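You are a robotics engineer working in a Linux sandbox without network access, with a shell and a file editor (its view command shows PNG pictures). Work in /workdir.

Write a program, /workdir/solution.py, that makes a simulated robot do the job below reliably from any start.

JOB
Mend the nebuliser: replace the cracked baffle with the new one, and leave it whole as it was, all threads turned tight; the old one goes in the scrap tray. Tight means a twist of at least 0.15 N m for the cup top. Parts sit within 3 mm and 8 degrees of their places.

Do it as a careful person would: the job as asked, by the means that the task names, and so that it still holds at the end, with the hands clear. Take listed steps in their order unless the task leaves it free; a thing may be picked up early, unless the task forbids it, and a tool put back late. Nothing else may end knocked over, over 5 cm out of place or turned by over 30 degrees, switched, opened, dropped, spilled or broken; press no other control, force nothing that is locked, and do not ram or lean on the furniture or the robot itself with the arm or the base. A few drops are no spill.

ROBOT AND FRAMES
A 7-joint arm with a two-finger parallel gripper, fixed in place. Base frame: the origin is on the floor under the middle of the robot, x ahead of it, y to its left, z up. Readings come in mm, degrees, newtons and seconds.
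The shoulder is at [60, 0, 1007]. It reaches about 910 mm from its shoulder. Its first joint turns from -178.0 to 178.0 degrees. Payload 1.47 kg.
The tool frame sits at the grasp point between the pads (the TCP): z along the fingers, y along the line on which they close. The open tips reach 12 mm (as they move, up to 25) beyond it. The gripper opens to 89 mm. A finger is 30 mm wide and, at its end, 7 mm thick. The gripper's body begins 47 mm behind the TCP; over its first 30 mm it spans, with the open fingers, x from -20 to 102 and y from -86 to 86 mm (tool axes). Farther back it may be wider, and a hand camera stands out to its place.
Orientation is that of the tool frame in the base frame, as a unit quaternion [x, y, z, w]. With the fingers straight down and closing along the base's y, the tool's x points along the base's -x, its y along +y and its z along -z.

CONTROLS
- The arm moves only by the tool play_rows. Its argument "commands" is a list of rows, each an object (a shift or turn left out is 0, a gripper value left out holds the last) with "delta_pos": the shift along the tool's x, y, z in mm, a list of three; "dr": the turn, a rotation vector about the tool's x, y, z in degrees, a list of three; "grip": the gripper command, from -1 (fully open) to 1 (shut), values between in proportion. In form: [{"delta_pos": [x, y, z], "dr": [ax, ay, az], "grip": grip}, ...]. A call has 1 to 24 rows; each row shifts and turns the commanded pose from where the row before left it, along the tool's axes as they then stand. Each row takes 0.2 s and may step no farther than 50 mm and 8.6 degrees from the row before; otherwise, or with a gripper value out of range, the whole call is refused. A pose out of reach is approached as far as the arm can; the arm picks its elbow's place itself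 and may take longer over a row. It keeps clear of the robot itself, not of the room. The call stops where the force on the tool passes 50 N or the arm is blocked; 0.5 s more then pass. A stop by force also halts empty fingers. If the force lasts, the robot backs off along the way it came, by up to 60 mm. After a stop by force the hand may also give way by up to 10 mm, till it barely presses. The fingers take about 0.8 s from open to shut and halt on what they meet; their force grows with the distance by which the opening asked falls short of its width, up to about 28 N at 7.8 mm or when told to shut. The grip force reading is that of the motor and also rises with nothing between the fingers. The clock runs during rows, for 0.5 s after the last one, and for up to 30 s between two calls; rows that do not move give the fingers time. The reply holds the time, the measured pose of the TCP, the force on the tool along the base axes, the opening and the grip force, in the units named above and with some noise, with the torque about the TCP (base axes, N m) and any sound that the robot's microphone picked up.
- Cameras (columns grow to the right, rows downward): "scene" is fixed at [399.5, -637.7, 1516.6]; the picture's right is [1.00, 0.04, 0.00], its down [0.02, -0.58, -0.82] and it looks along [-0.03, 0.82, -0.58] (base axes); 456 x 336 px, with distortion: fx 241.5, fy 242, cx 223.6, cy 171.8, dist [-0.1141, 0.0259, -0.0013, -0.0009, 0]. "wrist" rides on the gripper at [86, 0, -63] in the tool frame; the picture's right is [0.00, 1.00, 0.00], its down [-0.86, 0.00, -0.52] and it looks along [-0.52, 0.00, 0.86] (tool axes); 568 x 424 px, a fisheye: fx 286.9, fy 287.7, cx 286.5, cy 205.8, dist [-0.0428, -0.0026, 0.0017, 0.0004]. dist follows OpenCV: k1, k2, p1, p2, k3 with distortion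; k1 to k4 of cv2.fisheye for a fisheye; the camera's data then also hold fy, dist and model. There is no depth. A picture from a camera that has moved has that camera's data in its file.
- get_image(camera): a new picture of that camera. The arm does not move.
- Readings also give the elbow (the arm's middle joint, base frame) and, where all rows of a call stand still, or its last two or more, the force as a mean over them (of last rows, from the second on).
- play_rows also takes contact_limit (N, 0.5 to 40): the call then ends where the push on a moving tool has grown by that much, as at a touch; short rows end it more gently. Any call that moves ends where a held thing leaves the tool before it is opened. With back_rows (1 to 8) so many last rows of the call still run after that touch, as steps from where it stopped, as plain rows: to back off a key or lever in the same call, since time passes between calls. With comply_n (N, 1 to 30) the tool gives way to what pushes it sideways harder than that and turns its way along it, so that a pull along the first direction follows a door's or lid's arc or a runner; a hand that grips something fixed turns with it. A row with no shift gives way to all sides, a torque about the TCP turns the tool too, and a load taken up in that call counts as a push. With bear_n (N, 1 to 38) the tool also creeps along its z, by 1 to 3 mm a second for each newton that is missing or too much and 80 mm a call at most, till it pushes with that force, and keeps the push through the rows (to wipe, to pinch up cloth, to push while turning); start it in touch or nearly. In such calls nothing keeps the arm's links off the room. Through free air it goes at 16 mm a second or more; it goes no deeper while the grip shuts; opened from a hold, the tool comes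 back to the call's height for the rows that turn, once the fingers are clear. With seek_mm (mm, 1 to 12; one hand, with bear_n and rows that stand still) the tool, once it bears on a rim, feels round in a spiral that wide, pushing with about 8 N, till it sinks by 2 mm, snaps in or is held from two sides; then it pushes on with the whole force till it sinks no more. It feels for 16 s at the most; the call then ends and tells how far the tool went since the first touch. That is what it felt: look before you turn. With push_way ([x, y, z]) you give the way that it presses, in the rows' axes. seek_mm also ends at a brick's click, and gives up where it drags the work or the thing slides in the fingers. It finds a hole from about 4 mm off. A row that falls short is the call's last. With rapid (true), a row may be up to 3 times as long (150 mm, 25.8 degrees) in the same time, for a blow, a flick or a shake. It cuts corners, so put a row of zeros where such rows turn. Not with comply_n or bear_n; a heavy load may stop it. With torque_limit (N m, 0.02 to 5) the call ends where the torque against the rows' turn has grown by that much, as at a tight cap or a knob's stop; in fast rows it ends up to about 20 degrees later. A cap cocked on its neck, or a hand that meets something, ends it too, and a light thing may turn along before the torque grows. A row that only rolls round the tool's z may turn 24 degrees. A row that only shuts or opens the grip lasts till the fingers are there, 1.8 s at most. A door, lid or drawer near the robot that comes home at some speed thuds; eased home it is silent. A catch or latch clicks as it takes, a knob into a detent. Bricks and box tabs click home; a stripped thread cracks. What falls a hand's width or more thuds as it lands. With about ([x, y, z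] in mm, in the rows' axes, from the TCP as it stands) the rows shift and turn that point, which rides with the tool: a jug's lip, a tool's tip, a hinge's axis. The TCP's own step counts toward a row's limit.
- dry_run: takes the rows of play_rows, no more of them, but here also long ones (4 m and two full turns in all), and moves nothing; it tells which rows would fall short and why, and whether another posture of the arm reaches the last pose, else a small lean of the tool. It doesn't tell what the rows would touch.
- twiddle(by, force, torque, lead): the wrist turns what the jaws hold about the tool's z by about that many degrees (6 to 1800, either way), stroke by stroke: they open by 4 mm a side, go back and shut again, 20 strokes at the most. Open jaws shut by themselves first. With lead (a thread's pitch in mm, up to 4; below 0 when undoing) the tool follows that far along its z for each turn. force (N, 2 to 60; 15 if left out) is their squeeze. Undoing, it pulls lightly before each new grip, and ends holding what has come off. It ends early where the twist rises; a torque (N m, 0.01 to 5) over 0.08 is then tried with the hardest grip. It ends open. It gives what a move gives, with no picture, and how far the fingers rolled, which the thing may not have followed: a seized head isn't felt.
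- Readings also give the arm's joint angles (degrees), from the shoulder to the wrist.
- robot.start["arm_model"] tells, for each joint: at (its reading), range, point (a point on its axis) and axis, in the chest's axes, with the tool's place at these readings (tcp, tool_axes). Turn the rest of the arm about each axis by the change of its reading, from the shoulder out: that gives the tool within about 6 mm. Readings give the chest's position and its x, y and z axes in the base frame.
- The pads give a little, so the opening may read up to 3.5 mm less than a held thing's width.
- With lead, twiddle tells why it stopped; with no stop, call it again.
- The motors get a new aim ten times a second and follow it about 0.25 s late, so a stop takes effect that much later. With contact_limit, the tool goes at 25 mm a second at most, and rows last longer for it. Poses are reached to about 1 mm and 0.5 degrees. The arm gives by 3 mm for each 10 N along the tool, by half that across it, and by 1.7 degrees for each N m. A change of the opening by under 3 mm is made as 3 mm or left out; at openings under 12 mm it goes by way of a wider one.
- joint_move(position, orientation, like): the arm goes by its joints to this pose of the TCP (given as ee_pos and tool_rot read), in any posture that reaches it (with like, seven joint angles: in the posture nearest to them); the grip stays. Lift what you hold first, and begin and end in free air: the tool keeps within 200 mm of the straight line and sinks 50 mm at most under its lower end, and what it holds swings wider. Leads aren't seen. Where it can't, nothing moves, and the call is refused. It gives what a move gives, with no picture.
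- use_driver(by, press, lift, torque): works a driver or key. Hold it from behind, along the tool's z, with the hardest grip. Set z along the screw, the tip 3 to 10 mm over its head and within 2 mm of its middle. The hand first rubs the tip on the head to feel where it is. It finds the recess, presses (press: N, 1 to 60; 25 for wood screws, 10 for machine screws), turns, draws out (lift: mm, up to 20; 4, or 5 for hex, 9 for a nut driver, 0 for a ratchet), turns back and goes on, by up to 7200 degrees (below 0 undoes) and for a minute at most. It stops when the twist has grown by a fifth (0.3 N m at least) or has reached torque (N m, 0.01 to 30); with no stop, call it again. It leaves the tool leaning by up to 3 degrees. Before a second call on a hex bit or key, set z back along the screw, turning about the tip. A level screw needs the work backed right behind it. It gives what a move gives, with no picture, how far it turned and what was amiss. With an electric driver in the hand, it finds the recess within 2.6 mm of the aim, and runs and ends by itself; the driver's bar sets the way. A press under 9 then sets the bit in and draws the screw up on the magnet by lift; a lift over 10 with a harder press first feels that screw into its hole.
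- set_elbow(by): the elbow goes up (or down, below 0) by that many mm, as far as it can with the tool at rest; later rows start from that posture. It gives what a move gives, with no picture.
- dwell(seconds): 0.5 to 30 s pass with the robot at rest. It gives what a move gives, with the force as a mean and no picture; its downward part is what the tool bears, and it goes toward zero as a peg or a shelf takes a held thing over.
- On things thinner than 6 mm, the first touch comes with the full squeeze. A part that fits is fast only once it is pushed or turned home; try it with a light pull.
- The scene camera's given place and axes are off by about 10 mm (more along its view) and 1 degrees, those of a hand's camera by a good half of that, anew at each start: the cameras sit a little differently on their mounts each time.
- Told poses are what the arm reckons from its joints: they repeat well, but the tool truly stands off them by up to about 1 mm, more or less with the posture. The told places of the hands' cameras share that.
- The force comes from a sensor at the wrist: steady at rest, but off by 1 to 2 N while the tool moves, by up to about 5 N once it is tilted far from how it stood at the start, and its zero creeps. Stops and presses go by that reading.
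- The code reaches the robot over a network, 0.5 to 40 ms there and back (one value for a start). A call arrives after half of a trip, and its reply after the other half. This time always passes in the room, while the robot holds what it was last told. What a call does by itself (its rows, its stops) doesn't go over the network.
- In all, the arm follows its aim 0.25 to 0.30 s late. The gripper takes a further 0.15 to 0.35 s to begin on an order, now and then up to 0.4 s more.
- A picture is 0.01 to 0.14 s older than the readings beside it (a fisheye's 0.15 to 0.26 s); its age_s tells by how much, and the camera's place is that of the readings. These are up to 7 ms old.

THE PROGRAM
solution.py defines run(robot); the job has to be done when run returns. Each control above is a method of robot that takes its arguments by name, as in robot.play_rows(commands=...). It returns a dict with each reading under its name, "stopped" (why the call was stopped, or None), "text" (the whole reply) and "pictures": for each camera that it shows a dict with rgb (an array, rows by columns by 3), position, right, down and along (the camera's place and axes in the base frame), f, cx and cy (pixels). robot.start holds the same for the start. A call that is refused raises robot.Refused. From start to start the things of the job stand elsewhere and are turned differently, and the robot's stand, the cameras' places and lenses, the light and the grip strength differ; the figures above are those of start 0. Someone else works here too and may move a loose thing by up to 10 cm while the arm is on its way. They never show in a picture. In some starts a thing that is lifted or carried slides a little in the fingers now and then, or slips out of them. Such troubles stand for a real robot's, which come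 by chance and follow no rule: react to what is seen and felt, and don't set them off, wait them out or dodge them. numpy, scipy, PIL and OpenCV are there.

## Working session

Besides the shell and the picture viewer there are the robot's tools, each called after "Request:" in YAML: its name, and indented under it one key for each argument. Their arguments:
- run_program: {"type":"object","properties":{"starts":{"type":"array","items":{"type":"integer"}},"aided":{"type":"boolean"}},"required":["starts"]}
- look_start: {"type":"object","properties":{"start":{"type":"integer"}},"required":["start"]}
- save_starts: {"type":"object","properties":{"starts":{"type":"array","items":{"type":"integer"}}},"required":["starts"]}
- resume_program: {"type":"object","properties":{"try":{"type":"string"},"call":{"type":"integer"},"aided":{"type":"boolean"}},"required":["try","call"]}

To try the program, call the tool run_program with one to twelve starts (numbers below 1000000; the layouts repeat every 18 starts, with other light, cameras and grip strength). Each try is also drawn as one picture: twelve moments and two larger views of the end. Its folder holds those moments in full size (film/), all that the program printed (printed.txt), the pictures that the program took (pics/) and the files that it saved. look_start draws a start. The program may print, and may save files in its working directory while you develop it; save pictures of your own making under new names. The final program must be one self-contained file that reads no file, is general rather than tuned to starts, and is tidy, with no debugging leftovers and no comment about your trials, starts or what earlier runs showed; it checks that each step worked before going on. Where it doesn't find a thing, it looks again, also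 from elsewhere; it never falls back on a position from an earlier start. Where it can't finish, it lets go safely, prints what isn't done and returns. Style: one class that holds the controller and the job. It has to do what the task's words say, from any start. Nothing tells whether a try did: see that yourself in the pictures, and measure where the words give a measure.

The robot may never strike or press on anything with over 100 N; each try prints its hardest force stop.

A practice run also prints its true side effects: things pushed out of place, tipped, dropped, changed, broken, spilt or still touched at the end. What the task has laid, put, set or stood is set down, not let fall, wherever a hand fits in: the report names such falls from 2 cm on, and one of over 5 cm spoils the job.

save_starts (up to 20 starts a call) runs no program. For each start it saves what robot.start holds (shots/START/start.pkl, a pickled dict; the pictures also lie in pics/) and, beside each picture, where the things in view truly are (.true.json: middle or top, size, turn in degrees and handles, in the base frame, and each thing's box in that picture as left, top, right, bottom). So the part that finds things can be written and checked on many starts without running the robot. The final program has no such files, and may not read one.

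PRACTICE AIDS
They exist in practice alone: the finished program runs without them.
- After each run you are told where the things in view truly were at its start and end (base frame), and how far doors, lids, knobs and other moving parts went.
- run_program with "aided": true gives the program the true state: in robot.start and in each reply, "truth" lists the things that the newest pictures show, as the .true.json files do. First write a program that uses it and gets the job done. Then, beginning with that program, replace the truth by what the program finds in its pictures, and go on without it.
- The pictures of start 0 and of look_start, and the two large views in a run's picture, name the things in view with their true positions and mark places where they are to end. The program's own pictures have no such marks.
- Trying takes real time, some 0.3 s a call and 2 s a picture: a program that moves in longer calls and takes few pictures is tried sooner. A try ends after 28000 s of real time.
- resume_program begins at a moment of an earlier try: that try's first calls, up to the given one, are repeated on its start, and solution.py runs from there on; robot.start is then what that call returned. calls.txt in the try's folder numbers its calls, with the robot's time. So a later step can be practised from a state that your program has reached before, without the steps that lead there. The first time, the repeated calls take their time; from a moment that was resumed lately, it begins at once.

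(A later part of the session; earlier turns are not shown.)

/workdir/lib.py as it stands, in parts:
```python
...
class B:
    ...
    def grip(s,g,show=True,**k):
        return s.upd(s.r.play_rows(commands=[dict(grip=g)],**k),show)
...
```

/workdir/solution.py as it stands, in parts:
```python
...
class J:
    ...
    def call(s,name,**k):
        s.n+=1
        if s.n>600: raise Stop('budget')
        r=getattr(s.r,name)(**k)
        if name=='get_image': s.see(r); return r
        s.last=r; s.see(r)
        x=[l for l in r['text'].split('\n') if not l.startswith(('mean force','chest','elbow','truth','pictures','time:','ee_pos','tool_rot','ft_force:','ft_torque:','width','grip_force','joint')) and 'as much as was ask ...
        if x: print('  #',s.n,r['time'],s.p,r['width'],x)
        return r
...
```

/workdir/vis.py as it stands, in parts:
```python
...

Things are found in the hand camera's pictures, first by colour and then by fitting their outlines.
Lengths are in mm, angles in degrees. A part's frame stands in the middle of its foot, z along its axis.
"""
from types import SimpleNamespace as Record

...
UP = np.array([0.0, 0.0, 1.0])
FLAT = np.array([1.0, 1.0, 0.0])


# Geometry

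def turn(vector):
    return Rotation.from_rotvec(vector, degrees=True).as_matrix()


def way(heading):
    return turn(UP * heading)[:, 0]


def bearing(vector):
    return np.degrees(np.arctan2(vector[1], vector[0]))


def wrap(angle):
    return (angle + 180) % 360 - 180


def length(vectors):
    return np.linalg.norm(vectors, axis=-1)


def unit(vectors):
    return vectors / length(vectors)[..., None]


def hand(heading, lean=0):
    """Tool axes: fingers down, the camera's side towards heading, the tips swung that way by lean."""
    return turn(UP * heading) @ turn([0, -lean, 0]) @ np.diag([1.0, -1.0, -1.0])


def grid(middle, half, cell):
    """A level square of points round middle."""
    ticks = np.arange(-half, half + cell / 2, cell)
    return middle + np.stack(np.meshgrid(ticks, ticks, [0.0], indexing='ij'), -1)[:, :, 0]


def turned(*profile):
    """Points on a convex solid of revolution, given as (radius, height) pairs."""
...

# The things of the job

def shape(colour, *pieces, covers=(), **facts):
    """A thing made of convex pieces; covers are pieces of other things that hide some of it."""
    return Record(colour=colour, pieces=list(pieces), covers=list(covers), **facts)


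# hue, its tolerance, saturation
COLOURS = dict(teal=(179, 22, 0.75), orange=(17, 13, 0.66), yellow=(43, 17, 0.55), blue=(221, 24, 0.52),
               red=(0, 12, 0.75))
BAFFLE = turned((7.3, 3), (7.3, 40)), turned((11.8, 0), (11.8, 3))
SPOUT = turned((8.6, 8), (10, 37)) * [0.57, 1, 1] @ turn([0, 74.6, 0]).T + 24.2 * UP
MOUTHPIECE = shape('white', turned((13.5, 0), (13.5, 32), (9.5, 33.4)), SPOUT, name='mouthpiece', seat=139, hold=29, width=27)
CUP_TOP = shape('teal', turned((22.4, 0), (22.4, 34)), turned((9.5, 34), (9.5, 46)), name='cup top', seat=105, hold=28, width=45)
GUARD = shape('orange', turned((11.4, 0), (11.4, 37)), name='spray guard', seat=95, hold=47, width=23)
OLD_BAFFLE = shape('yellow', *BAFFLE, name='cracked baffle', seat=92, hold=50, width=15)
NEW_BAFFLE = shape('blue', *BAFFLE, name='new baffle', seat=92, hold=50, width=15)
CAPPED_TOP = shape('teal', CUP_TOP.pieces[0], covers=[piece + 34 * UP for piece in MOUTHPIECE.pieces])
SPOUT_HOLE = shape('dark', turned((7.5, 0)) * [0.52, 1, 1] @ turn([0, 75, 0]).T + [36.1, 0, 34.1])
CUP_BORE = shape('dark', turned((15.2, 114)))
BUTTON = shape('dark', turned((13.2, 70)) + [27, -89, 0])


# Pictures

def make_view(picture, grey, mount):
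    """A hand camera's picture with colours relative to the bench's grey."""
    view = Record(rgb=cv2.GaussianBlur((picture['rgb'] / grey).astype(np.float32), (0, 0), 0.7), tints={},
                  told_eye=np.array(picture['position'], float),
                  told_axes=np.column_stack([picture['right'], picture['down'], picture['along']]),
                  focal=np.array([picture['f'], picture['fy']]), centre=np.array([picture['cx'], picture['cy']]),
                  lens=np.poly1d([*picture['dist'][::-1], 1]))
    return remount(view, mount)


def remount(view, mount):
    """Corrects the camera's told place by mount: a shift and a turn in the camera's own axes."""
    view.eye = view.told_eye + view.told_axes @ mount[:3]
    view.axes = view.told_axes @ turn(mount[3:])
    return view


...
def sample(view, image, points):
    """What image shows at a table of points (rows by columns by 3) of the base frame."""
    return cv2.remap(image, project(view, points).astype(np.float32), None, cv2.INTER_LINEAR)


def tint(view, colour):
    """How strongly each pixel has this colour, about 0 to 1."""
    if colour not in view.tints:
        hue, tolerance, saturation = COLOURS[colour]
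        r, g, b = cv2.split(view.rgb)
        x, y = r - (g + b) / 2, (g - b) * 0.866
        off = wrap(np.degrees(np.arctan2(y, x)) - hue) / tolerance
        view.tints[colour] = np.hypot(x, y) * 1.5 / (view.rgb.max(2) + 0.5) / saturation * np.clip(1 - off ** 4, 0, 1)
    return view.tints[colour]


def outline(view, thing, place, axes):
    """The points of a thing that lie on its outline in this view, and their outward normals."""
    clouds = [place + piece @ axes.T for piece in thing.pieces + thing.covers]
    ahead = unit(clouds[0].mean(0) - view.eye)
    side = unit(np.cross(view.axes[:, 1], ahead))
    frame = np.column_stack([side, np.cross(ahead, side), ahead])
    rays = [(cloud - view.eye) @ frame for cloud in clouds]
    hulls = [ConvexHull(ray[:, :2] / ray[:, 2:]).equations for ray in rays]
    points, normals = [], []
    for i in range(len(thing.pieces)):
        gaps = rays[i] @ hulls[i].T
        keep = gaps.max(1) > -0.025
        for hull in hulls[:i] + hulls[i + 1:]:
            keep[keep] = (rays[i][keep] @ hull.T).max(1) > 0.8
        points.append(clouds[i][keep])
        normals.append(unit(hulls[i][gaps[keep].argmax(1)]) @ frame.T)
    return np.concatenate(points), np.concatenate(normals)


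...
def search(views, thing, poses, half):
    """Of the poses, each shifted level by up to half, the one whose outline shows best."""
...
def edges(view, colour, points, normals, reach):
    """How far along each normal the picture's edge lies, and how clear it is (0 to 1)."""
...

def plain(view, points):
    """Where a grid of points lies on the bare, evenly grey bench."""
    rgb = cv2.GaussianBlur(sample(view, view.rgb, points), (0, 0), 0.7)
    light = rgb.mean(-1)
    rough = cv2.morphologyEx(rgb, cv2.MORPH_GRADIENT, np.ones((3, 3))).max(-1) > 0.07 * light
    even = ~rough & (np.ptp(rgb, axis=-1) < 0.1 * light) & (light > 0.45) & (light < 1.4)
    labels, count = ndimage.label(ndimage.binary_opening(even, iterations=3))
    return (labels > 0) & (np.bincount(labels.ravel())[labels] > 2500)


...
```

View /workdir/pics/m.png

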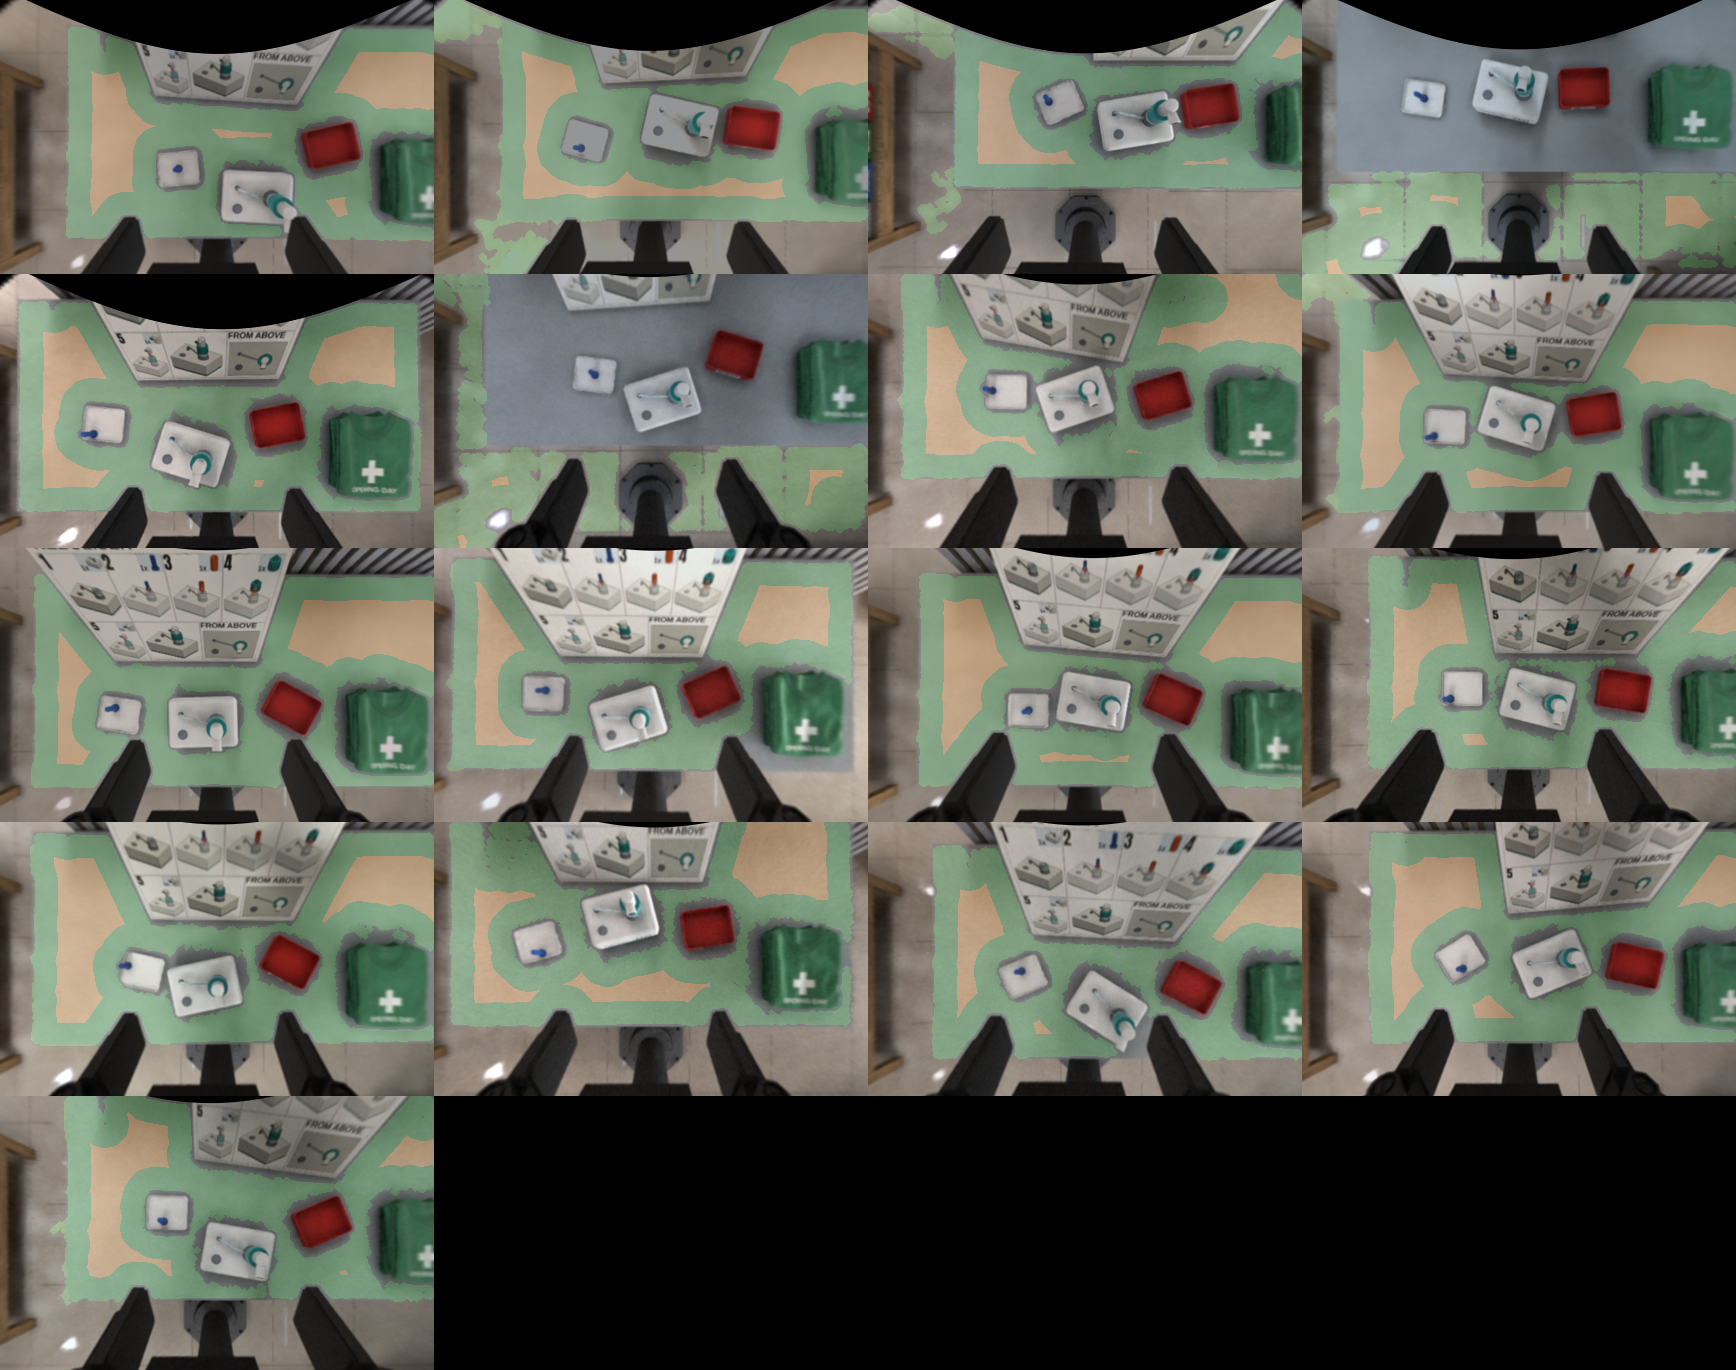

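```bash
cd /workdir && cp vis.py vis_old.py && python - <<'E'
s=open('vis.py').read()
a=s.index('# The things of the job'); b=s.index('# Pictures'); c=s.index('def plain(')
head=s[:a].replace("FLAT = np.array([1.0, 1.0, 0.0])\n","""FLAT = np.array([1.0, 1.0, 0.0])
SHOULDER = np.array([60.0, 0.0, 1007.0])
TIPS = 25           # how far the shut fingers reach beyond the TCP
CRUISE = 210        # height over the bench at which the TCP travels
STROKE = 280        # how far the wrist rolls between two grips
PITCH = 3           # of the cup's thread
FREE_RUN = 660      # the cup top runs loose for more than this before it seats
TIGHT = 0.35        # N m
""").replace('''def grid(''','''def outward(point):
    """The heading from the shoulder to a point; the wrist can roll about 150 degrees either way from it."""
    return bearing(point - SHOULDER)


def in_reach(point, heading, lean):
    fingers = hand(heading, lean)[:, 2]
    to_wrist = point - 247 * fingers - SHOULDER
    return length(to_wrist - 76 * unit(to_wrist - fingers * (to_wrist @ fingers))) < 630


def grid(''')
things='''# The things of the job

def shape(colour, *pieces, covers=(), hidden_below=-1, **facts):
    """A thing made of convex pieces. covers are pieces of other things that hide some of it."""
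    return Record(colour=colour, pieces=list(pieces), covers=list(covers), hidden_below=hidden_below, **facts)


# Hue, its tolerance and saturation.
COLOURS = dict(teal=(179, 22, 0.75), orange=(17, 13, 0.66), yellow=(43, 17, 0.55), blue=(221, 24, 0.52),
               red=(0, 12, 0.75))
# seat: height of the fitted part's foot over the bench. hold: height of the TCP over that foot.
# entry: height at which the foot meets what it goes on or into. rest: its tilt when it lies on its side.
BAFFLE = turned((7.3, 3), (7.3, 40)), turned((11.8, 0), (11.8, 3))
SPOUT = turned((8.6, 8), (10, 37)) * [0.57, 1, 1] @ turn([0, 74.6, 0]).T + 24.2 * UP
MOUTHPIECE = shape('white', turned((13.5, 0), (13.5, 32), (9.5, 33.4)), SPOUT,
                   name='mouthpiece', seat=139, entry=151, hold=29, rest=91)
CUP_TOP = shape('teal', turned((22.4, 0), (22.4, 34)), turned((9.5, 34), (9.5, 46)),
                name='cup top', seat=105, entry=114, hold=28, rest=90)
GUARD = shape('orange', turned((11.4, 0), (11.4, 37)), name='spray guard', seat=95, entry=132, hold=47, rest=90)
OLD_BAFFLE = shape('yellow', *BAFFLE, name='cracked baffle', seat=92, entry=114, hold=50, rest=97)
NEW_BAFFLE = shape('blue', *BAFFLE, name='new baffle', seat=92, entry=114, hold=50, rest=97)
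DOME = 172.6        # height of the fitted mouthpiece's top over the bench
SPOUT_HOLE = shape('dark', turned((7.5, 0)) * [0.52, 1, 1] @ turn([0, 75, 0]).T + [36.1, 0, 34.1])
# The nebuliser's frame lies on the bench under the cup, x towards its front.
CASE = Record(middle=np.array([0, -36]), half=np.array([65, 90]), height=70)
BUTTON_PLACE = np.array([27, -89, CASE.height])
BUTTON = shape('dark', turned((13.2, 0)))
OPEN_CUP = shape('dark', turned((15.2, CUP_TOP.entry)))
CLOSED_CUP = shape('teal', CUP_TOP.pieces[0] + CUP_TOP.seat * UP,
                   covers=[piece + MOUTHPIECE.seat * UP for piece in MOUTHPIECE.pieces])
TRAY_FLOOR = 4
# How far a fit may shift a thing along its axes and turn it about them.
SLIDING = (30, 30, 0, 0, 0, 0)
FLOATING = (30, 30, 30, 0, 0, 0)


def cloud(part, axes):
    """The part's points, turned by axes, from its foot."""
    return np.vstack(part.pieces) @ axes.T


def resting_poses(part, middle):
    """The ways in which a part can stand or lie on a level surface with its middle over this point."""
    spouted = part is MOUTHPIECE
    lying = [turn([0, part.rest, 0]) @ turn(UP * roll) for roll in ((-85, 85) if spouted else (0,))]
    all_axes = [turn(UP * heading) @ axes for heading in range(0, 360, 12) for axes in lying + [np.eye(3)] * spouted]
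    return [(middle - cloud(part, axes).mean(0) * FLAT - cloud(part, axes).min(0) * UP, axes)
            for axes in all_axes + [np.eye(3)]]


def upright(pose):
    return pose.axes[2, 2] > 0.7


'''
pic=s[b:c].replace("keep = gaps.max(1) > -0.025","keep = (gaps.max(1) > -0.025) & (thing.pieces[i][:, 2] > thing.hidden_below)").replace("rays = [(cloud - view.eye) @ frame for cloud in clouds]","rays = [(points - view.eye) @ frame for points in clouds]")
i=pic.index('def tint('); j=pic.index('def outline(')
pic=pic[:i]+'''def roughness(rgb):
    return cv2.morphologyEx(rgb, cv2.MORPH_GRADIENT, np.ones((3, 3))).max(-1) / (rgb.mean(-1) + 0.01)


def tint(view, colour):
    """How strongly each pixel has this colour, about 0 to 1. White tells from the bench only by its edges."""
    if colour not in view.tints:
        r, g, b = cv2.split(view.rgb)
        x, y = r - (g + b) / 2, (g - b) * 0.866
        chroma = np.hypot(x, y) * 1.5 / (view.rgb.max(-1) + 0.5)
        if colour == 'white':
            pale = ndimage.binary_erosion((chroma < 0.15) & (g > 0.45), iterations=3)
            view.tints[colour] = cv2.blur(np.float32(pale & (roughness(view.rgb) > 0.09)), (7, 7)) * 2
        else:
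            hue, tolerance, saturation = COLOURS[colour]
            off = wrap(np.degrees(np.arctan2(y, x)) - hue) / tolerance
            view.tints[colour] = chroma / saturation * np.clip(1 - off ** 4, 0, 1)
    return view.tints[colour]


def shows(views, colour, points):
    """Where all the views show this colour at a table of points."""
    return np.all([sample(view, tint(view, colour), points) > 0.3 for view in views], 0)


def patches(views, colour, points, size):
    """The patches of a colour on a grid, best first; share tells how much of a square of this size they fill."""
    cells = round(size / length(points[1, 0] - points[0, 0]))
    share = ndimage.gaussian_filter(ndimage.uniform_filter(shows(views, colour, points) * 1.0, cells), cells / 5)
    peaks = (share > 0.12) & (share == ndimage.maximum_filter(share, 2 * cells))
    return sorted((Record(place=place, share=value) for place, value in zip(points[peaks], share[peaks])),
                  key=lambda patch: -patch.share)


def bare(view, points):
    """Where a grid of points is evenly of the bench's grey."""
    rgb = cv2.GaussianBlur(sample(view, view.rgb, points), (0, 0), 0.7)
    light = rgb.mean(-1)
    even = (roughness(rgb) < 0.075) & (np.ptp(rgb, axis=-1) < 0.1 * light) & (light > 0.45) & (light < 1.45)
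    return ndimage.binary_opening(ndimage.median_filter(even, 3), iterations=3)


'''+pic[j:]
tail='''def recognise(views, thing, poses, half, slack):
    return fit(views, thing, *search(views, thing, poses, half), slack)


'''
open('vis.py','w').write(head+things+pic+tail)
E
cat > ctl.py <<'E'
class Mender:
    """The arm's controller and the job. A step that doesn't work out raises RuntimeError and is tried again."""

    def __init__(self, robot):
        self.robot = robot
        self.reading = robot.start
        self.mount = np.zeros(6)    # how the hand camera sits off its told place
        self.grey = 120.0           # the bench's colour in the pictures
        self.cup = None             # the point of the bench under the cup's axis
        self.front = 180.0          # the heading of the nebuliser's front
        self.spout = 0.0            # the spout's heading from that front, as it was found
        self.tray = None            # the middle of the scrap tray's floor
        self.bench = None           # a grid of points on the bench
        self.room = None            # how far the bench is bare round each of them
        self.poses = {}             # where each part was last known to be
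        self.held = None            # the part in the fingers
        self.grip = None            # its pose in the tool's frame
        self.idle_force = np.zeros(3)

    # The arm

    @property
    def tcp(self):
        return np.array(self.reading['ee_pos'])

    @property
    def axes(self):
        return Rotation.from_quat(self.reading['tool_rot']).as_matrix()

    @property
    def heading(self):
        return outward(self.tcp) + wrap(bearing(self.axes[:, 1]) + 90 - outward(self.tcp))

    @property
    def lean(self):
        return np.degrees(np.arctan2(self.axes[2, 0], -self.axes[2, 2]))

    @property
    def back(self):
        """The tool's heading that has the camera behind the cup and the spout between the fingers."""
        return wrap(self.front + self.spout + 180)

    @property
    def held_pose(self):
        return Record(place=self.tcp + self.axes @ self.grip.place, axes=self.axes @ self.grip.axes)

    def play(self, rows, **options):
        """Runs the rows and tells whether they ran to their end."""
        for first in range(0, len(rows), 24):
            self.reading = self.robot.play_rows(commands=rows[first:first + 24], **options)
            if self.held and self.reading['width'] < self.grip.width - 6:
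                raise RuntimeError(f'the {self.forget_held().name} left the fingers')
            if self.reading['stopped']:
                return False
        return True

    def rows_through(self, stations, step):
        """Rows that lead through stations, each a point, a heading and a lean."""
        point, axes, angles = self.tcp, self.axes, np.array([self.heading, self.lean])
        rows = []
        for goal, *goal_angles in stations:
            askew = Rotation.from_matrix(hand(*angles).T @ axes).as_rotvec(degrees=True)
            count = int(max(length(goal - point) / step, (length(goal_angles - angles) + length(askew)) / 8.4)) + 1
            shift, swing = (goal - point) / count, (goal_angles - angles) / count
            for left in reversed(range(count)):
                point, angles = point + shift, angles + swing
                new_axes = hand(*angles) @ turn(askew * left / count)
                rows.append(dict(delta_pos=(shift @ axes).tolist(),
                                 dr=Rotation.from_matrix(axes.T @ new_axes).as_rotvec(degrees=True).tolist()))
                axes = new_axes
        return rows

    def move(self, *stations, step=35):
        """Goes through free air and comes to rest."""
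        if not self.play(self.rows_through(stations, step) + [{}] * 2):
            self.play([{}] * 3)
            raise RuntimeError('the arm was stopped on its way')

    def shift(self, by, step=12):
        self.move((self.tcp + by, self.heading, self.lean), step=step)

    def above(self, point, heading, lean):
        """The station over a point at cruising height, drawn in as far as the arm's reach asks."""
        point = point * FLAT + max(point[2], self.cup[2] + CRUISE) * UP
        nearer = (point - way(outward(point)) * by for by in range(0, 300, 10))
        return next((near for near in nearer if in_reach(near, heading, lean)), point), heading, lean

    def travel(self, point, heading, lean=0):
        """Goes to a station, over the top of the things on the bench unless it is close by."""
        if length((point - self.tcp) * FLAT) < 40 and abs(heading - self.heading) + abs(lean - self.lean) < 20:
            self.move((point, heading, lean))
        else:
            self.move(self.above(self.tcp, self.heading, self.lean), self.above(point, heading, lean),
                      (point, heading, lean))

    def settle(self, point, offset=np.zeros(3)):
        """Works off the joints' stiction till a point of the tool's frame is right over the given one."""
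        for _ in range(3):
            error = point - self.tcp - self.axes @ offset
            if length(error * [1, 1, 0.3]) < 0.4:
                return
            self.play([dict(delta_pos=np.clip(0.75 * error @ self.axes, -9, 9).tolist())])

    def feel(self, by, force=2.5, step=2):
        """Shifts the tool gently and tells whether it met something."""
        count = min(24, int(length(by) / step) + 1)
        return not self.play([dict(delta_pos=(by @ self.axes / count).tolist())] * count, contact_limit=force)

    def roll(self, angle, **options):
        """Turns the tool clockwise, as seen from above, following the cup's thread."""
        count = int(abs(angle) / 14) + 1
        row = dict(dr=[0, 0, angle / count], delta_pos=[0, 0, angle / count * PITCH / 360])
        return self.play([row] * count, **options)

    def forget_held(self):
        part, self.held = self.held, None
        self.poses[part.name] = self.held_pose
        return part

    def set_jaws(self, width):
        if self.held:
            self.forget_held()
        self.play([dict(grip=float(np.clip(1 - width / 44.5, -1, 1)))])

    def width_of(self, part, axes):
        return np.ptp(cloud(part, self.poses[part.name].axes) @ axes[:, 1])

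    def take_hold(self, part):
        self.idle_force = np.array(self.reading['ft_force'])
        self.set_jaws(0)
        if abs(self.reading['width'] - self.width_of(part, self.axes)) > 5:
            self.set_jaws(self.width_of(part, self.axes) + 24)
            raise RuntimeError(f'the fingers missed the {part.name}')
        pose = self.poses[part.name]
        place, axes = (pose.place - self.tcp) @ self.axes, self.axes.T @ pose.axes
        across = cloud(part, axes)[:, 1]
        place[1] = -(across.min() + across.max()) / 2
        self.held, self.grip = part, Record(place=place, axes=axes, width=self.reading['width'])

    def let_go(self):
        self.set_jaws(self.reading['width'] + 20)
        self.shift(-55 * self.axes[:, 2])

    def lean_for(self, point):
        """The least outward lean with which the tool gets over a point."""
        high = point * FLAT + (self.cup[2] + 150) * UP
        return next((lean for lean in (0, *range(8, 40, 4)) if in_reach(high, outward(point), lean)), 40)

    # Looking

    def picture(self):
        return self.robot.get_image(camera='wrist')['pictures']['wrist']

    def look(self):
        return make_view(self.picture(), self.grey, self.mount)

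    def look_from(self, point, heading, lean=0):
        self.travel(point, heading, lean)
        return self.look()

    def look_at_front(self):
        return self.look_from(self.cup - 125 * way(self.back) + 245 * UP, self.back, 40)

    def overview(self, x):
        """Two pictures of the bench from high up, side by side."""
        pictures = []
        for y in (-120, 120):
            self.move((self.tcp * FLAT + max(self.tcp[2], 1050) * UP, self.heading, self.lean),
                      (np.array([x, y, 1150.0]), 0, 28))
            pictures.append(self.picture())
        return pictures

    def views_of(self, pictures):
        return [make_view(picture, self.grey, self.mount) for picture in pictures]

    def survey(self):
        """Finds the nebuliser, the new baffle, the scrap tray and the bare parts of the bench."""
        for x in (380, 480, 300):
            pictures = self.overview(x)
            self.grey = np.median(pictures[0]['rgb'])
            if self.sight_cup(self.views_of(pictures)) and self.calibrate(pictures):
                break
        else:
            raise RuntimeError('the nebuliser is not to be seen')
        for part in (MOUTHPIECE, CUP_TOP, GUARD, OLD_BAFFLE):
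            self.poses[part.name] = self.seat_of(part)
        self.map_bench(self.views_of(pictures))
        for x in (480, 300, 380):
            if self.sight_trays(self.views_of(pictures)):
                return
            pictures = self.overview(x)
        raise RuntimeError('the new baffle or the scrap tray is not to be seen')

    def sight_cup(self, views):
        """Finds the cup roughly: its top is the largest teal thing on which two views agree."""
        found = [patch for z in range(700, 960, 8)
                 for patch in patches(views, 'teal', grid(np.array([600, 0, z]), 400, 5), 45)]
        if not found:
            return False
        place = max(found, key=lambda patch: patch.share).place - (CUP_TOP.seat + 17) * UP
        cup = fit(views, CLOSED_CUP, place, turn(UP * self.front), FLOATING, reach=12)
        self.cup = cup.place
        return cup.match > 0.3 and self.find_nebuliser(CLOSED_CUP)

    def find_nebuliser(self, marker):
        """Looks down on the nebuliser's last known place for its cup and for the button that tells its front."""
        for aside in (0, 50, -50):
            heading = outward(self.cup) + aside
            views = [self.look_from(self.cup - 70 * way(heading) + 290 * UP, heading, 20)]
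            poses = [(place, turn(UP * self.front)) for place in grid(self.cup, 120, 30).reshape(-1, 3)]
            cup = recognise(views, marker, poses, 15, SLIDING)
            poses = [(cup.place + turn(UP * front) @ BUTTON_PLACE, np.eye(3)) for front in range(0, 360, 6)]
            button = recognise(views, BUTTON, poses, 9, SLIDING)
            if min(cup.match, button.match) > 0.4:
                self.cup, self.front = cup.place, bearing(button.place - cup.place) - bearing(BUTTON_PLACE)
                return True
        return False

    def calibrate(self, pictures):
        """Finds the bench's grey and height, and how the camera sits, from views all round the cup and a touch."""
        points = grid(self.cup, 220, 6)
        beside = abs(self.gap_to_case(points) - 50) < 25
        self.grey = self.grey * np.median([sample(view, view.rgb, points)[beside]
                                           for view in self.views_of(pictures)], (0, 1))
        out = outward(self.cup)
        views = [self.look(), self.look_at_front(), self.look_from(self.cup + 240 * UP, out + 120),
                 self.look_from(self.cup + 240 * UP + 60 * way(out + 110), out + 10),
                 self.look_from(self.cup + 240 * UP, out - 110)]
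        if not self.fit_mount(views, FLOATING):
            return False
        self.set_jaws(0)
        self.travel(self.cup + (DOME + TIPS + 14) * UP + 3 * way(self.back), self.back)
        if not self.feel(-26 * UP, step=1.1):
            self.set_jaws(89)
            return False
        self.cup[2] = self.tcp[2] - TIPS - DOME
        self.shift(12 * UP)
        self.set_jaws(89)
        views += [self.look(), self.look_from(self.cup + 168 * UP, self.back)]
        self.shift(45 * UP)
        if not self.fit_mount(views, SLIDING):
            return False
        self.follow_button(views[:2])
        self.spout = self.spout_heading(views[1])
        return True

    def fit_mount(self, views, slack):
        mount = np.zeros(6)
        cup = Record(place=self.cup)
        for reach in (14, 4):
            views = [remount(view, mount) for view in views]
            cup = fit(views, CLOSED_CUP, cup.place, turn(UP * self.front), slack, reach, mount)
            mount = cup.mount
        if cup.match > 0.75:
            self.cup, self.mount = cup.place, mount
        return cup.match > 0.75

    def follow_button(self, views):
        button = recognise(views, BUTTON, [(self.cup + turn(UP * self.front) @ BUTTON_PLACE, np.eye(3))], 18, SLIDING)
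        if button.match > 0.7:
            self.front = bearing(button.place - self.cup) - bearing(BUTTON_PLACE)

    def spout_heading(self, view):
        """Where the spout points, counted from the nebuliser's front."""
        poses = [(self.cup + (MOUTHPIECE.seat + rise) * UP, turn(UP * (self.front + aside)))
                 for aside in range(-36, 37, 3) for rise in (0, 3, 6)]
        hole = recognise([view], SPOUT_HOLE, poses, 0, (1, 0, 4, 0, 0, 10))
        if hole.match < 0.6:
            raise RuntimeError('the spout is not to be seen from the front')
        return wrap(bearing(hole.axes[:, 0]) - self.front)

    def map_bench(self, views):
        self.bench = grid(self.cup, 660, 3)
        labels, _ = ndimage.label(np.any([bare(view, self.bench) for view in views], 0))
        beside = labels[(self.gap_to_case(self.bench) < 60) & (labels > 0)]
        self.room = 3 * ndimage.distance_transform_edt(np.isin(labels, beside))

    def sight_trays(self, views):
        baffles = patches(views, 'blue', self.bench + 22 * UP, 18)
        trays = patches(views, 'red', self.bench + 15 * UP, 120)
        if not baffles or not trays or min(baffles[0].share, trays[0].share) < 0.45:
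            return False
        self.poses[NEW_BAFFLE.name] = Record(place=baffles[0].place + (TRAY_FLOOR - 22) * UP, axes=np.eye(3))
        self.tray = trays[0].place + (TRAY_FLOOR - 15) * UP
        return True

    def seat_of(self, part):
        return Record(place=self.cup + part.seat * UP, axes=turn(UP * (self.front + self.spout)))

    def on_cup(self, part):
        return self.poses[part.name].place[2] > self.cup[2] + part.seat - 4 and upright(self.poses[part.name])

    def visible(self, part):
        """The part's shape without what the cup hides of it."""
        hidden = CUP_TOP.entry - part.seat if self.on_cup(part) and part is not CUP_TOP else -1
        return shape(part.colour, *part.pieces, hidden_below=hidden)

    def spot(self, part):
        """Looks for a part near its last known pose; tells how far off it is, or None."""
        pose = self.poses[part.name]
        turns = (0,) if upright(pose) and part is not MOUTHPIECE else range(-24, 25, 6)
        found = recognise([self.look()], self.visible(part), [(pose.place, turn(UP * by) @ pose.axes) for by in turns],
                          18, (30, 30, 0, 0, 0, 10) if upright(pose) else self.lying_slack(pose))
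        if found.match < 0.55:
            return None
        self.poses[part.name] = found
        return length(found.place - pose.place)

    @staticmethod
    def lying_slack(pose):
        vertical = abs(pose.axes[2]) > 0.7
        return np.r_[30 * ~vertical, 10 * vertical]

    def seek(self, part):
        """Searches for a part that isn't where it was: first round that place, then all over the bench."""
        last = self.poses[part.name].place * FLAT + self.cup * UP
        self.set_jaws(89)
        for aside, x in ((0, None), (0, 380), (70, None), (0, 500), (-70, None)):
            heading = outward(last) + aside
            middle = last - 110 * way(heading) + 270 * UP
            views = self.views_of(self.overview(x)) if x else [
                self.look_from(*self.above(middle + side * way(heading + 90), heading, 25)) for side in (-60, 60)]
            for guess in self.guesses(part, views)[:2]:
                if self.examine(part, guess):
                    return
        raise RuntimeError(f'the {part.name} is not to be found')

    def guesses(self, part, views):
        """Points on the bench, the case or the cup where the part may rest, likeliest first."""
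        found = []
        for level, half in ((0, 660), (CASE.height, 150), (part.seat, 120)):
            middles = [patch.place - 18 * UP
                       for patch in patches(views, part.colour, grid(self.cup + (level + 18) * UP, half, 3), 24)]
            middles = [middle for middle in middles if self.can_rest_at(middle)]
            for middle in middles[:10 if part is MOUTHPIECE else 3]:
                found.append((recognise(views, part, resting_poses(part, middle), 12, (9, 9, 9, 0, 0, 0)).match, middle))
        return [middle for match, middle in sorted(found, key=lambda item: -item[0]) if match > 0.35]

    def can_rest_at(self, point):
        if point[2] > self.cup[2] + TRAY_FLOOR:
            return self.gap_to_case(point) < 60
        return length(self.bench[self.room > 0] - point).min() < 70 and in_reach(point + 90 * UP, outward(point), 40)

    def examine(self, part, middle):
        """Looks at a point from two sides to tell whether, and how, the part rests there."""
        lean = max(15, self.lean_for(middle))
        views = []
        for heading in outward(middle) + np.array([-40, 40]):
            point = middle - 120 * hand(heading, lean)[:, 2] - 25 * way(heading)
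            near_case = min(self.gap_to_case(point), self.gap_to_case(middle)) < 70
            views.append(self.look_from(*(self.above(point, heading, lean) if near_case else (point, heading, lean))))
        poses = resting_poses(part, middle) + resting_poses(part, middle + TRAY_FLOOR * UP)
        place, axes = search(views, part, poses, 18)
        found = fit(views, part, place, axes, self.lying_slack(Record(axes=axes)))
        if found.match > 0.6:
            self.poses[part.name] = found
        return found.match > 0.6

    def follow_grip(self, view):
        """Measures how the held part now sits in the fingers."""
        part, pose = self.held, self.held_pose
        if not upright(pose):
            return
        pad = np.array([(x, self.grip.width / 2 + y, z) for x in (-15, 15) for y in (-1.5, 9) for z in (-25, 25)])
        thing = shape(part.colour, *part.pieces,
                      covers=[(pad * [1, side, 1] - self.grip.place) @ self.grip.axes for side in (-1, 1)])
        slack = (0.15, 0.15, 5, 1, 1, 8)
        found = fit([view], thing, pose.place, pose.axes, slack)
        if found.match < 0.8:
            pivot = self.tcp + 15 * self.axes[:, 2]
            turns = [turn(self.axes[:, 1] * tip + UP * twist) for tip in (-12, -6, 0, 6, 12)
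                     for twist in ((-8, 0, 8) if part is MOUTHPIECE else (0,))]
            poses = [(pivot + by @ (pose.place - pivot) - drop * UP, by @ pose.axes)
                     for by in turns for drop in range(-2, 17, 2)]
            slid = recognise([view], thing, poses, 0, slack)
            found = slid if slid.match > found.match + 0.1 else found
        if found.match > 0.45:
            self.grip.place, self.grip.axes = (found.place - self.tcp) @ self.axes, self.axes.T @ found.axes

    # Room on the bench

    def gap_to_case(self, points):
        local = ((points - self.cup) @ turn(UP * self.front))[..., :2]
        return length(np.maximum(abs(local - CASE.middle) - CASE.half, 0))

    def gap(self, points, part):
        """How much room the nebuliser, the scrap tray and the other parts leave for a hand at these points."""
        gaps = [length((points - pose.place) * FLAT) - 28 for name, pose in self.poses.items() if name != part.name]
        return np.min(gaps + [self.gap_to_case(points) - 30, length((points - self.tray) * FLAT) - 80], 0)

    def free_spot(self, suits):
        """The roomiest spot of the bench, and a heading there; suits rates each such pair in mm of room."""
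        points, room = self.bench[::4, ::4], self.room[::4, ::4]
        room = np.minimum(room, self.gap(points, self.held))
        radius = length((points - SHOULDER) * FLAT)
        usable = (room > 35) & (radius > 300) & (radius < 660)
        choices = [(min(free, 70, suits(point, outward(point) + aside)) - 0.02 * length(point - self.cup)
                    - 0.1 * max(0, far - 560) - 0.1 * abs(aside), point, outward(point) + aside)
                   for point, free, far in zip(points[usable], room[usable], radius[usable])
                   for aside in (0, -30, 30, -60, 60, -90, 90)]
        if not choices:
            raise RuntimeError('there is no free spot on the bench')
        return max(choices, key=lambda choice: choice[0])[1:]

    def room_for_hand(self, part, point, heading):
        return 45 + self.gap(point + np.array([[0, 45, 0], [0, -45, 0], [40, 0, 0]]) @ hand(heading).T, part).min()

    def room_to_raise(self, part, point, heading):
        """The room for the slanted grip on a lying part whose top end points to heading."""
        if abs(wrap(heading - outward(point))) > 115 or not in_reach(point + 90 * UP + 65 * way(heading), heading, -33):
            return -100
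        camera = point + np.outer([50, 110], way(heading))
        bare_bench = self.room.flat[length(self.bench[..., :2] - camera[0, :2]).argmin()] if False else 99
        return min(self.gap(camera, part).min(), bare_bench)

    # Picking up and setting down

    def grip_station(self, part):
        """Where and how the tool takes the part as it now rests."""
        pose = self.poses[part.name]
        out, lean = outward(pose.place), self.lean_for(pose.place)
        if not upright(pose):
            return self.lying_grip_station(part, pose)
        if part is MOUTHPIECE:
            aside = wrap(bearing(pose.axes[:, 0]) + 180 - out)
            heading = out + (aside if abs(aside) < 135 else wrap(aside + 180))
        elif self.on_cup(part):
            heading = out - STROKE / 2 if part is CUP_TOP else self.back
        else:
            heading = max(out + np.arange(-90, 91, 15) * (0.3 if lean else 1),
                          key=lambda h: min(60, self.room_for_hand(part, pose.place, h)) - 0.1 * abs(h - out))
        lean = 0 if self.on_cup(part) else lean
        return pose.place + (part.hold - 15 + lean / 4) * UP - 15 * hand(heading, lean)[:, 2], heading, lean

    def lying_grip_station(self, part, pose):
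        """Slanted from the top end, so that the part can be stood up; where that won't do, from above."""
        points = pose.place + cloud(part, pose.axes)
        heading = bearing(pose.axes[:, 2])
        out = outward(pose.place)
        across = (points - pose.place) @ way(heading + 90)
        foot = pose.place * FLAT + points.min(0) * UP + way(heading + 90) * (across.min() + across.max()) / 2
        if part is not OLD_BAFFLE and self.room_to_raise(part, foot, heading) > 25:
            return foot + 30 * way(heading) + 32 * UP, out + wrap(heading - out), -33
        return foot + 25 * way(heading) + 28 * UP, out + wrap(2 * (heading - out)) / 2, 0

    def pick(self, part):
        """Finds the part, takes it once it is seen to be at rest, frees it and lifts it."""
        for _ in range(6):
            point, heading, lean = self.grip_station(part)
            fingers = hand(heading, lean)[:, 2]
            self.travel(point - 65 * fingers, heading, lean)
            self.set_jaws(self.width_of(part, self.axes) + 26)
            if self.spot(part) is None:
                self.seek(part)
                continue
            point, heading, lean = self.grip_station(part)
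            self.travel(point - 42 * hand(heading, lean)[:, 2], heading, lean)
            before = self.poses[part.name].place
            moved = self.spot(part)
            if moved is not None and moved < 2:
                break
        else:
            raise RuntimeError(f'the {part.name} does not stay where it is')
        point = point + self.poses[part.name].place - before
        if self.feel(point - self.tcp, force=6, step=4) and length(point - self.tcp) > 4:
            raise RuntimeError(f'something is in the way of the hand at the {part.name}')
        self.settle(point)
        self.take_hold(part)
        if self.on_cup(part):
            self.free_from_cup(part)
        self.shift(45 * UP, step=7)

    def set_down(self, point, heading, lean):
        """Sets the held part down with its middle over a point; tells whether it came to rest at that level."""
        def station(height):
            points = (self.grip.place + cloud(self.held, self.grip.axes)) @ hand(heading, lean).T
            return point - points.mean(0) * FLAT + (height - points[:, 2].min()) * UP, heading, lean

        self.travel(*station(55))
        self.follow_grip(self.look())
        touched = self.feel(station(12)[0] - self.tcp, force=4, step=5) or self.feel(-22 * UP)
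        if not touched or abs(self.tcp[2] - station(0)[0][2]) > 6:
            self.shift(45 * UP)
            return False
        self.let_go()
        return True

    def park(self):
        """Stands the held part on the bench; one that is held lying is laid so that it can be stood up next."""
        part = self.held
        lean = np.degrees(np.arctan2(self.grip.axes[0, 2], -self.grip.axes[2, 2]))
        for _ in range(4):
            if abs(lean) > 72:
                point, heading = self.free_spot(lambda at, h: self.room_to_raise(part, at, h + 180 * (lean < 0)))
            elif lean > 25:
                point, heading = self.free_spot(lambda at, h: self.gap(at - np.outer(range(60, 301, 40), way(h)), part).min()
                                                - abs(h - outward(at)) - max(0, 520 - length((at - SHOULDER) * FLAT)))
            elif part is MOUTHPIECE and self.grip.axes[0, 0] > 0:
                point, heading = self.free_spot(lambda at, h: abs(h - outward(at)) - 20)
            else:
                point, heading = self.free_spot(lambda at, h: self.room_for_hand(part, at, h))
            if self.set_down(point, heading, lean if abs(lean) <= 72 else 0):
                if self.spot(part) is None:
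                    raise RuntimeError(f'the {part.name} is not where it was set down')
                return
            self.room = np.minimum(self.room, length(self.bench - point))
        raise RuntimeError(f'the {part.name} could not be set down')

    def held_straight(self):
        return (abs(self.grip.place[2] - self.held.hold - 1) < 5 and abs(self.grip.place[0]) < 4
                and self.grip.axes[2, 2] < -np.cos(np.radians(3.5))
                and (self.held is not MOUTHPIECE or self.grip.axes[0, 0] < -0.95))

    def fetch(self, part):
        """Ends with the part straight in the fingers, setting it down and taking it anew as often as that needs."""
        for _ in range(4):
            if not self.held:
                self.pick(part)
            if self.held_straight():
                return
            self.park()
        raise RuntimeError(f'the {part.name} does not sit straight in the fingers')

    # Taking apart

    def free_from_cup(self, part):
        if part is MOUTHPIECE:
            self.ease_off()
        elif part is CUP_TOP:
            self.unscrew()
        elif part is GUARD:
            self.slip_off_baffle()

    def ease_off(self):
        """Twists the mouthpiece to and fro under a pull too light to lift the nebuliser."""
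        twist = [dict(dr=[0, 0, 5 * sign]) for sign in (1, 1, -1, -1, -1, -1, 1, 1)]
        for count in range(24):
            force = self.reading['ft_force'] - self.idle_force
            by = 0.15 * force * FLAT + np.clip(0.45 * (7 + count // 8 + force[2]), 0, 3) * UP
            self.play([dict(delta_pos=(by @ self.axes).tolist())] + twist)
            free = self.reading['ft_force'][2] > self.idle_force[2] - 2
            if free and self.held_pose.place[2] > self.cup[2] + MOUTHPIECE.entry:
                return
        raise RuntimeError('the mouthpiece does not come off')

    def regrip(self, heading):
        """Lets go of the cup top, rolls back to a heading and takes it again."""
        self.set_jaws(60)
        angle = self.heading - heading
        count = int(abs(angle) / 22) + 1
        self.play([dict(dr=[0, 0, angle / count])] * count)
        self.take_hold(CUP_TOP)

    def unscrew(self):
        for _ in range(6):
            self.roll(-4)
            self.roll(4 - STROKE)
            height = self.tcp[2]
            self.feel(6 * UP, force=4, step=1)
            if self.tcp[2] > height + 3.5:
                return
            self.regrip(outward(self.tcp) - STROKE / 2)
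        raise RuntimeError('the cup top does not come off')

    def slip_off_baffle(self):
        """Raises the guard a little and makes sure that the baffle doesn't come along in it."""
        for _ in range(6):
            self.shift(15 * UP, step=3)
            view, opening = self.look(), grid(self.held_pose.place + 37 * UP, 3, 1)
            if max(sample(view, tint(view, baffle.colour), opening).mean() for baffle in (OLD_BAFFLE, NEW_BAFFLE)) < 0.45:
                return
            self.feel(-19 * UP)
            self.set_jaws(40)
            self.move((self.tcp, self.heading + 15, 0))
            self.take_hold(GUARD)
        raise RuntimeError('the baffle sticks in the spray guard')

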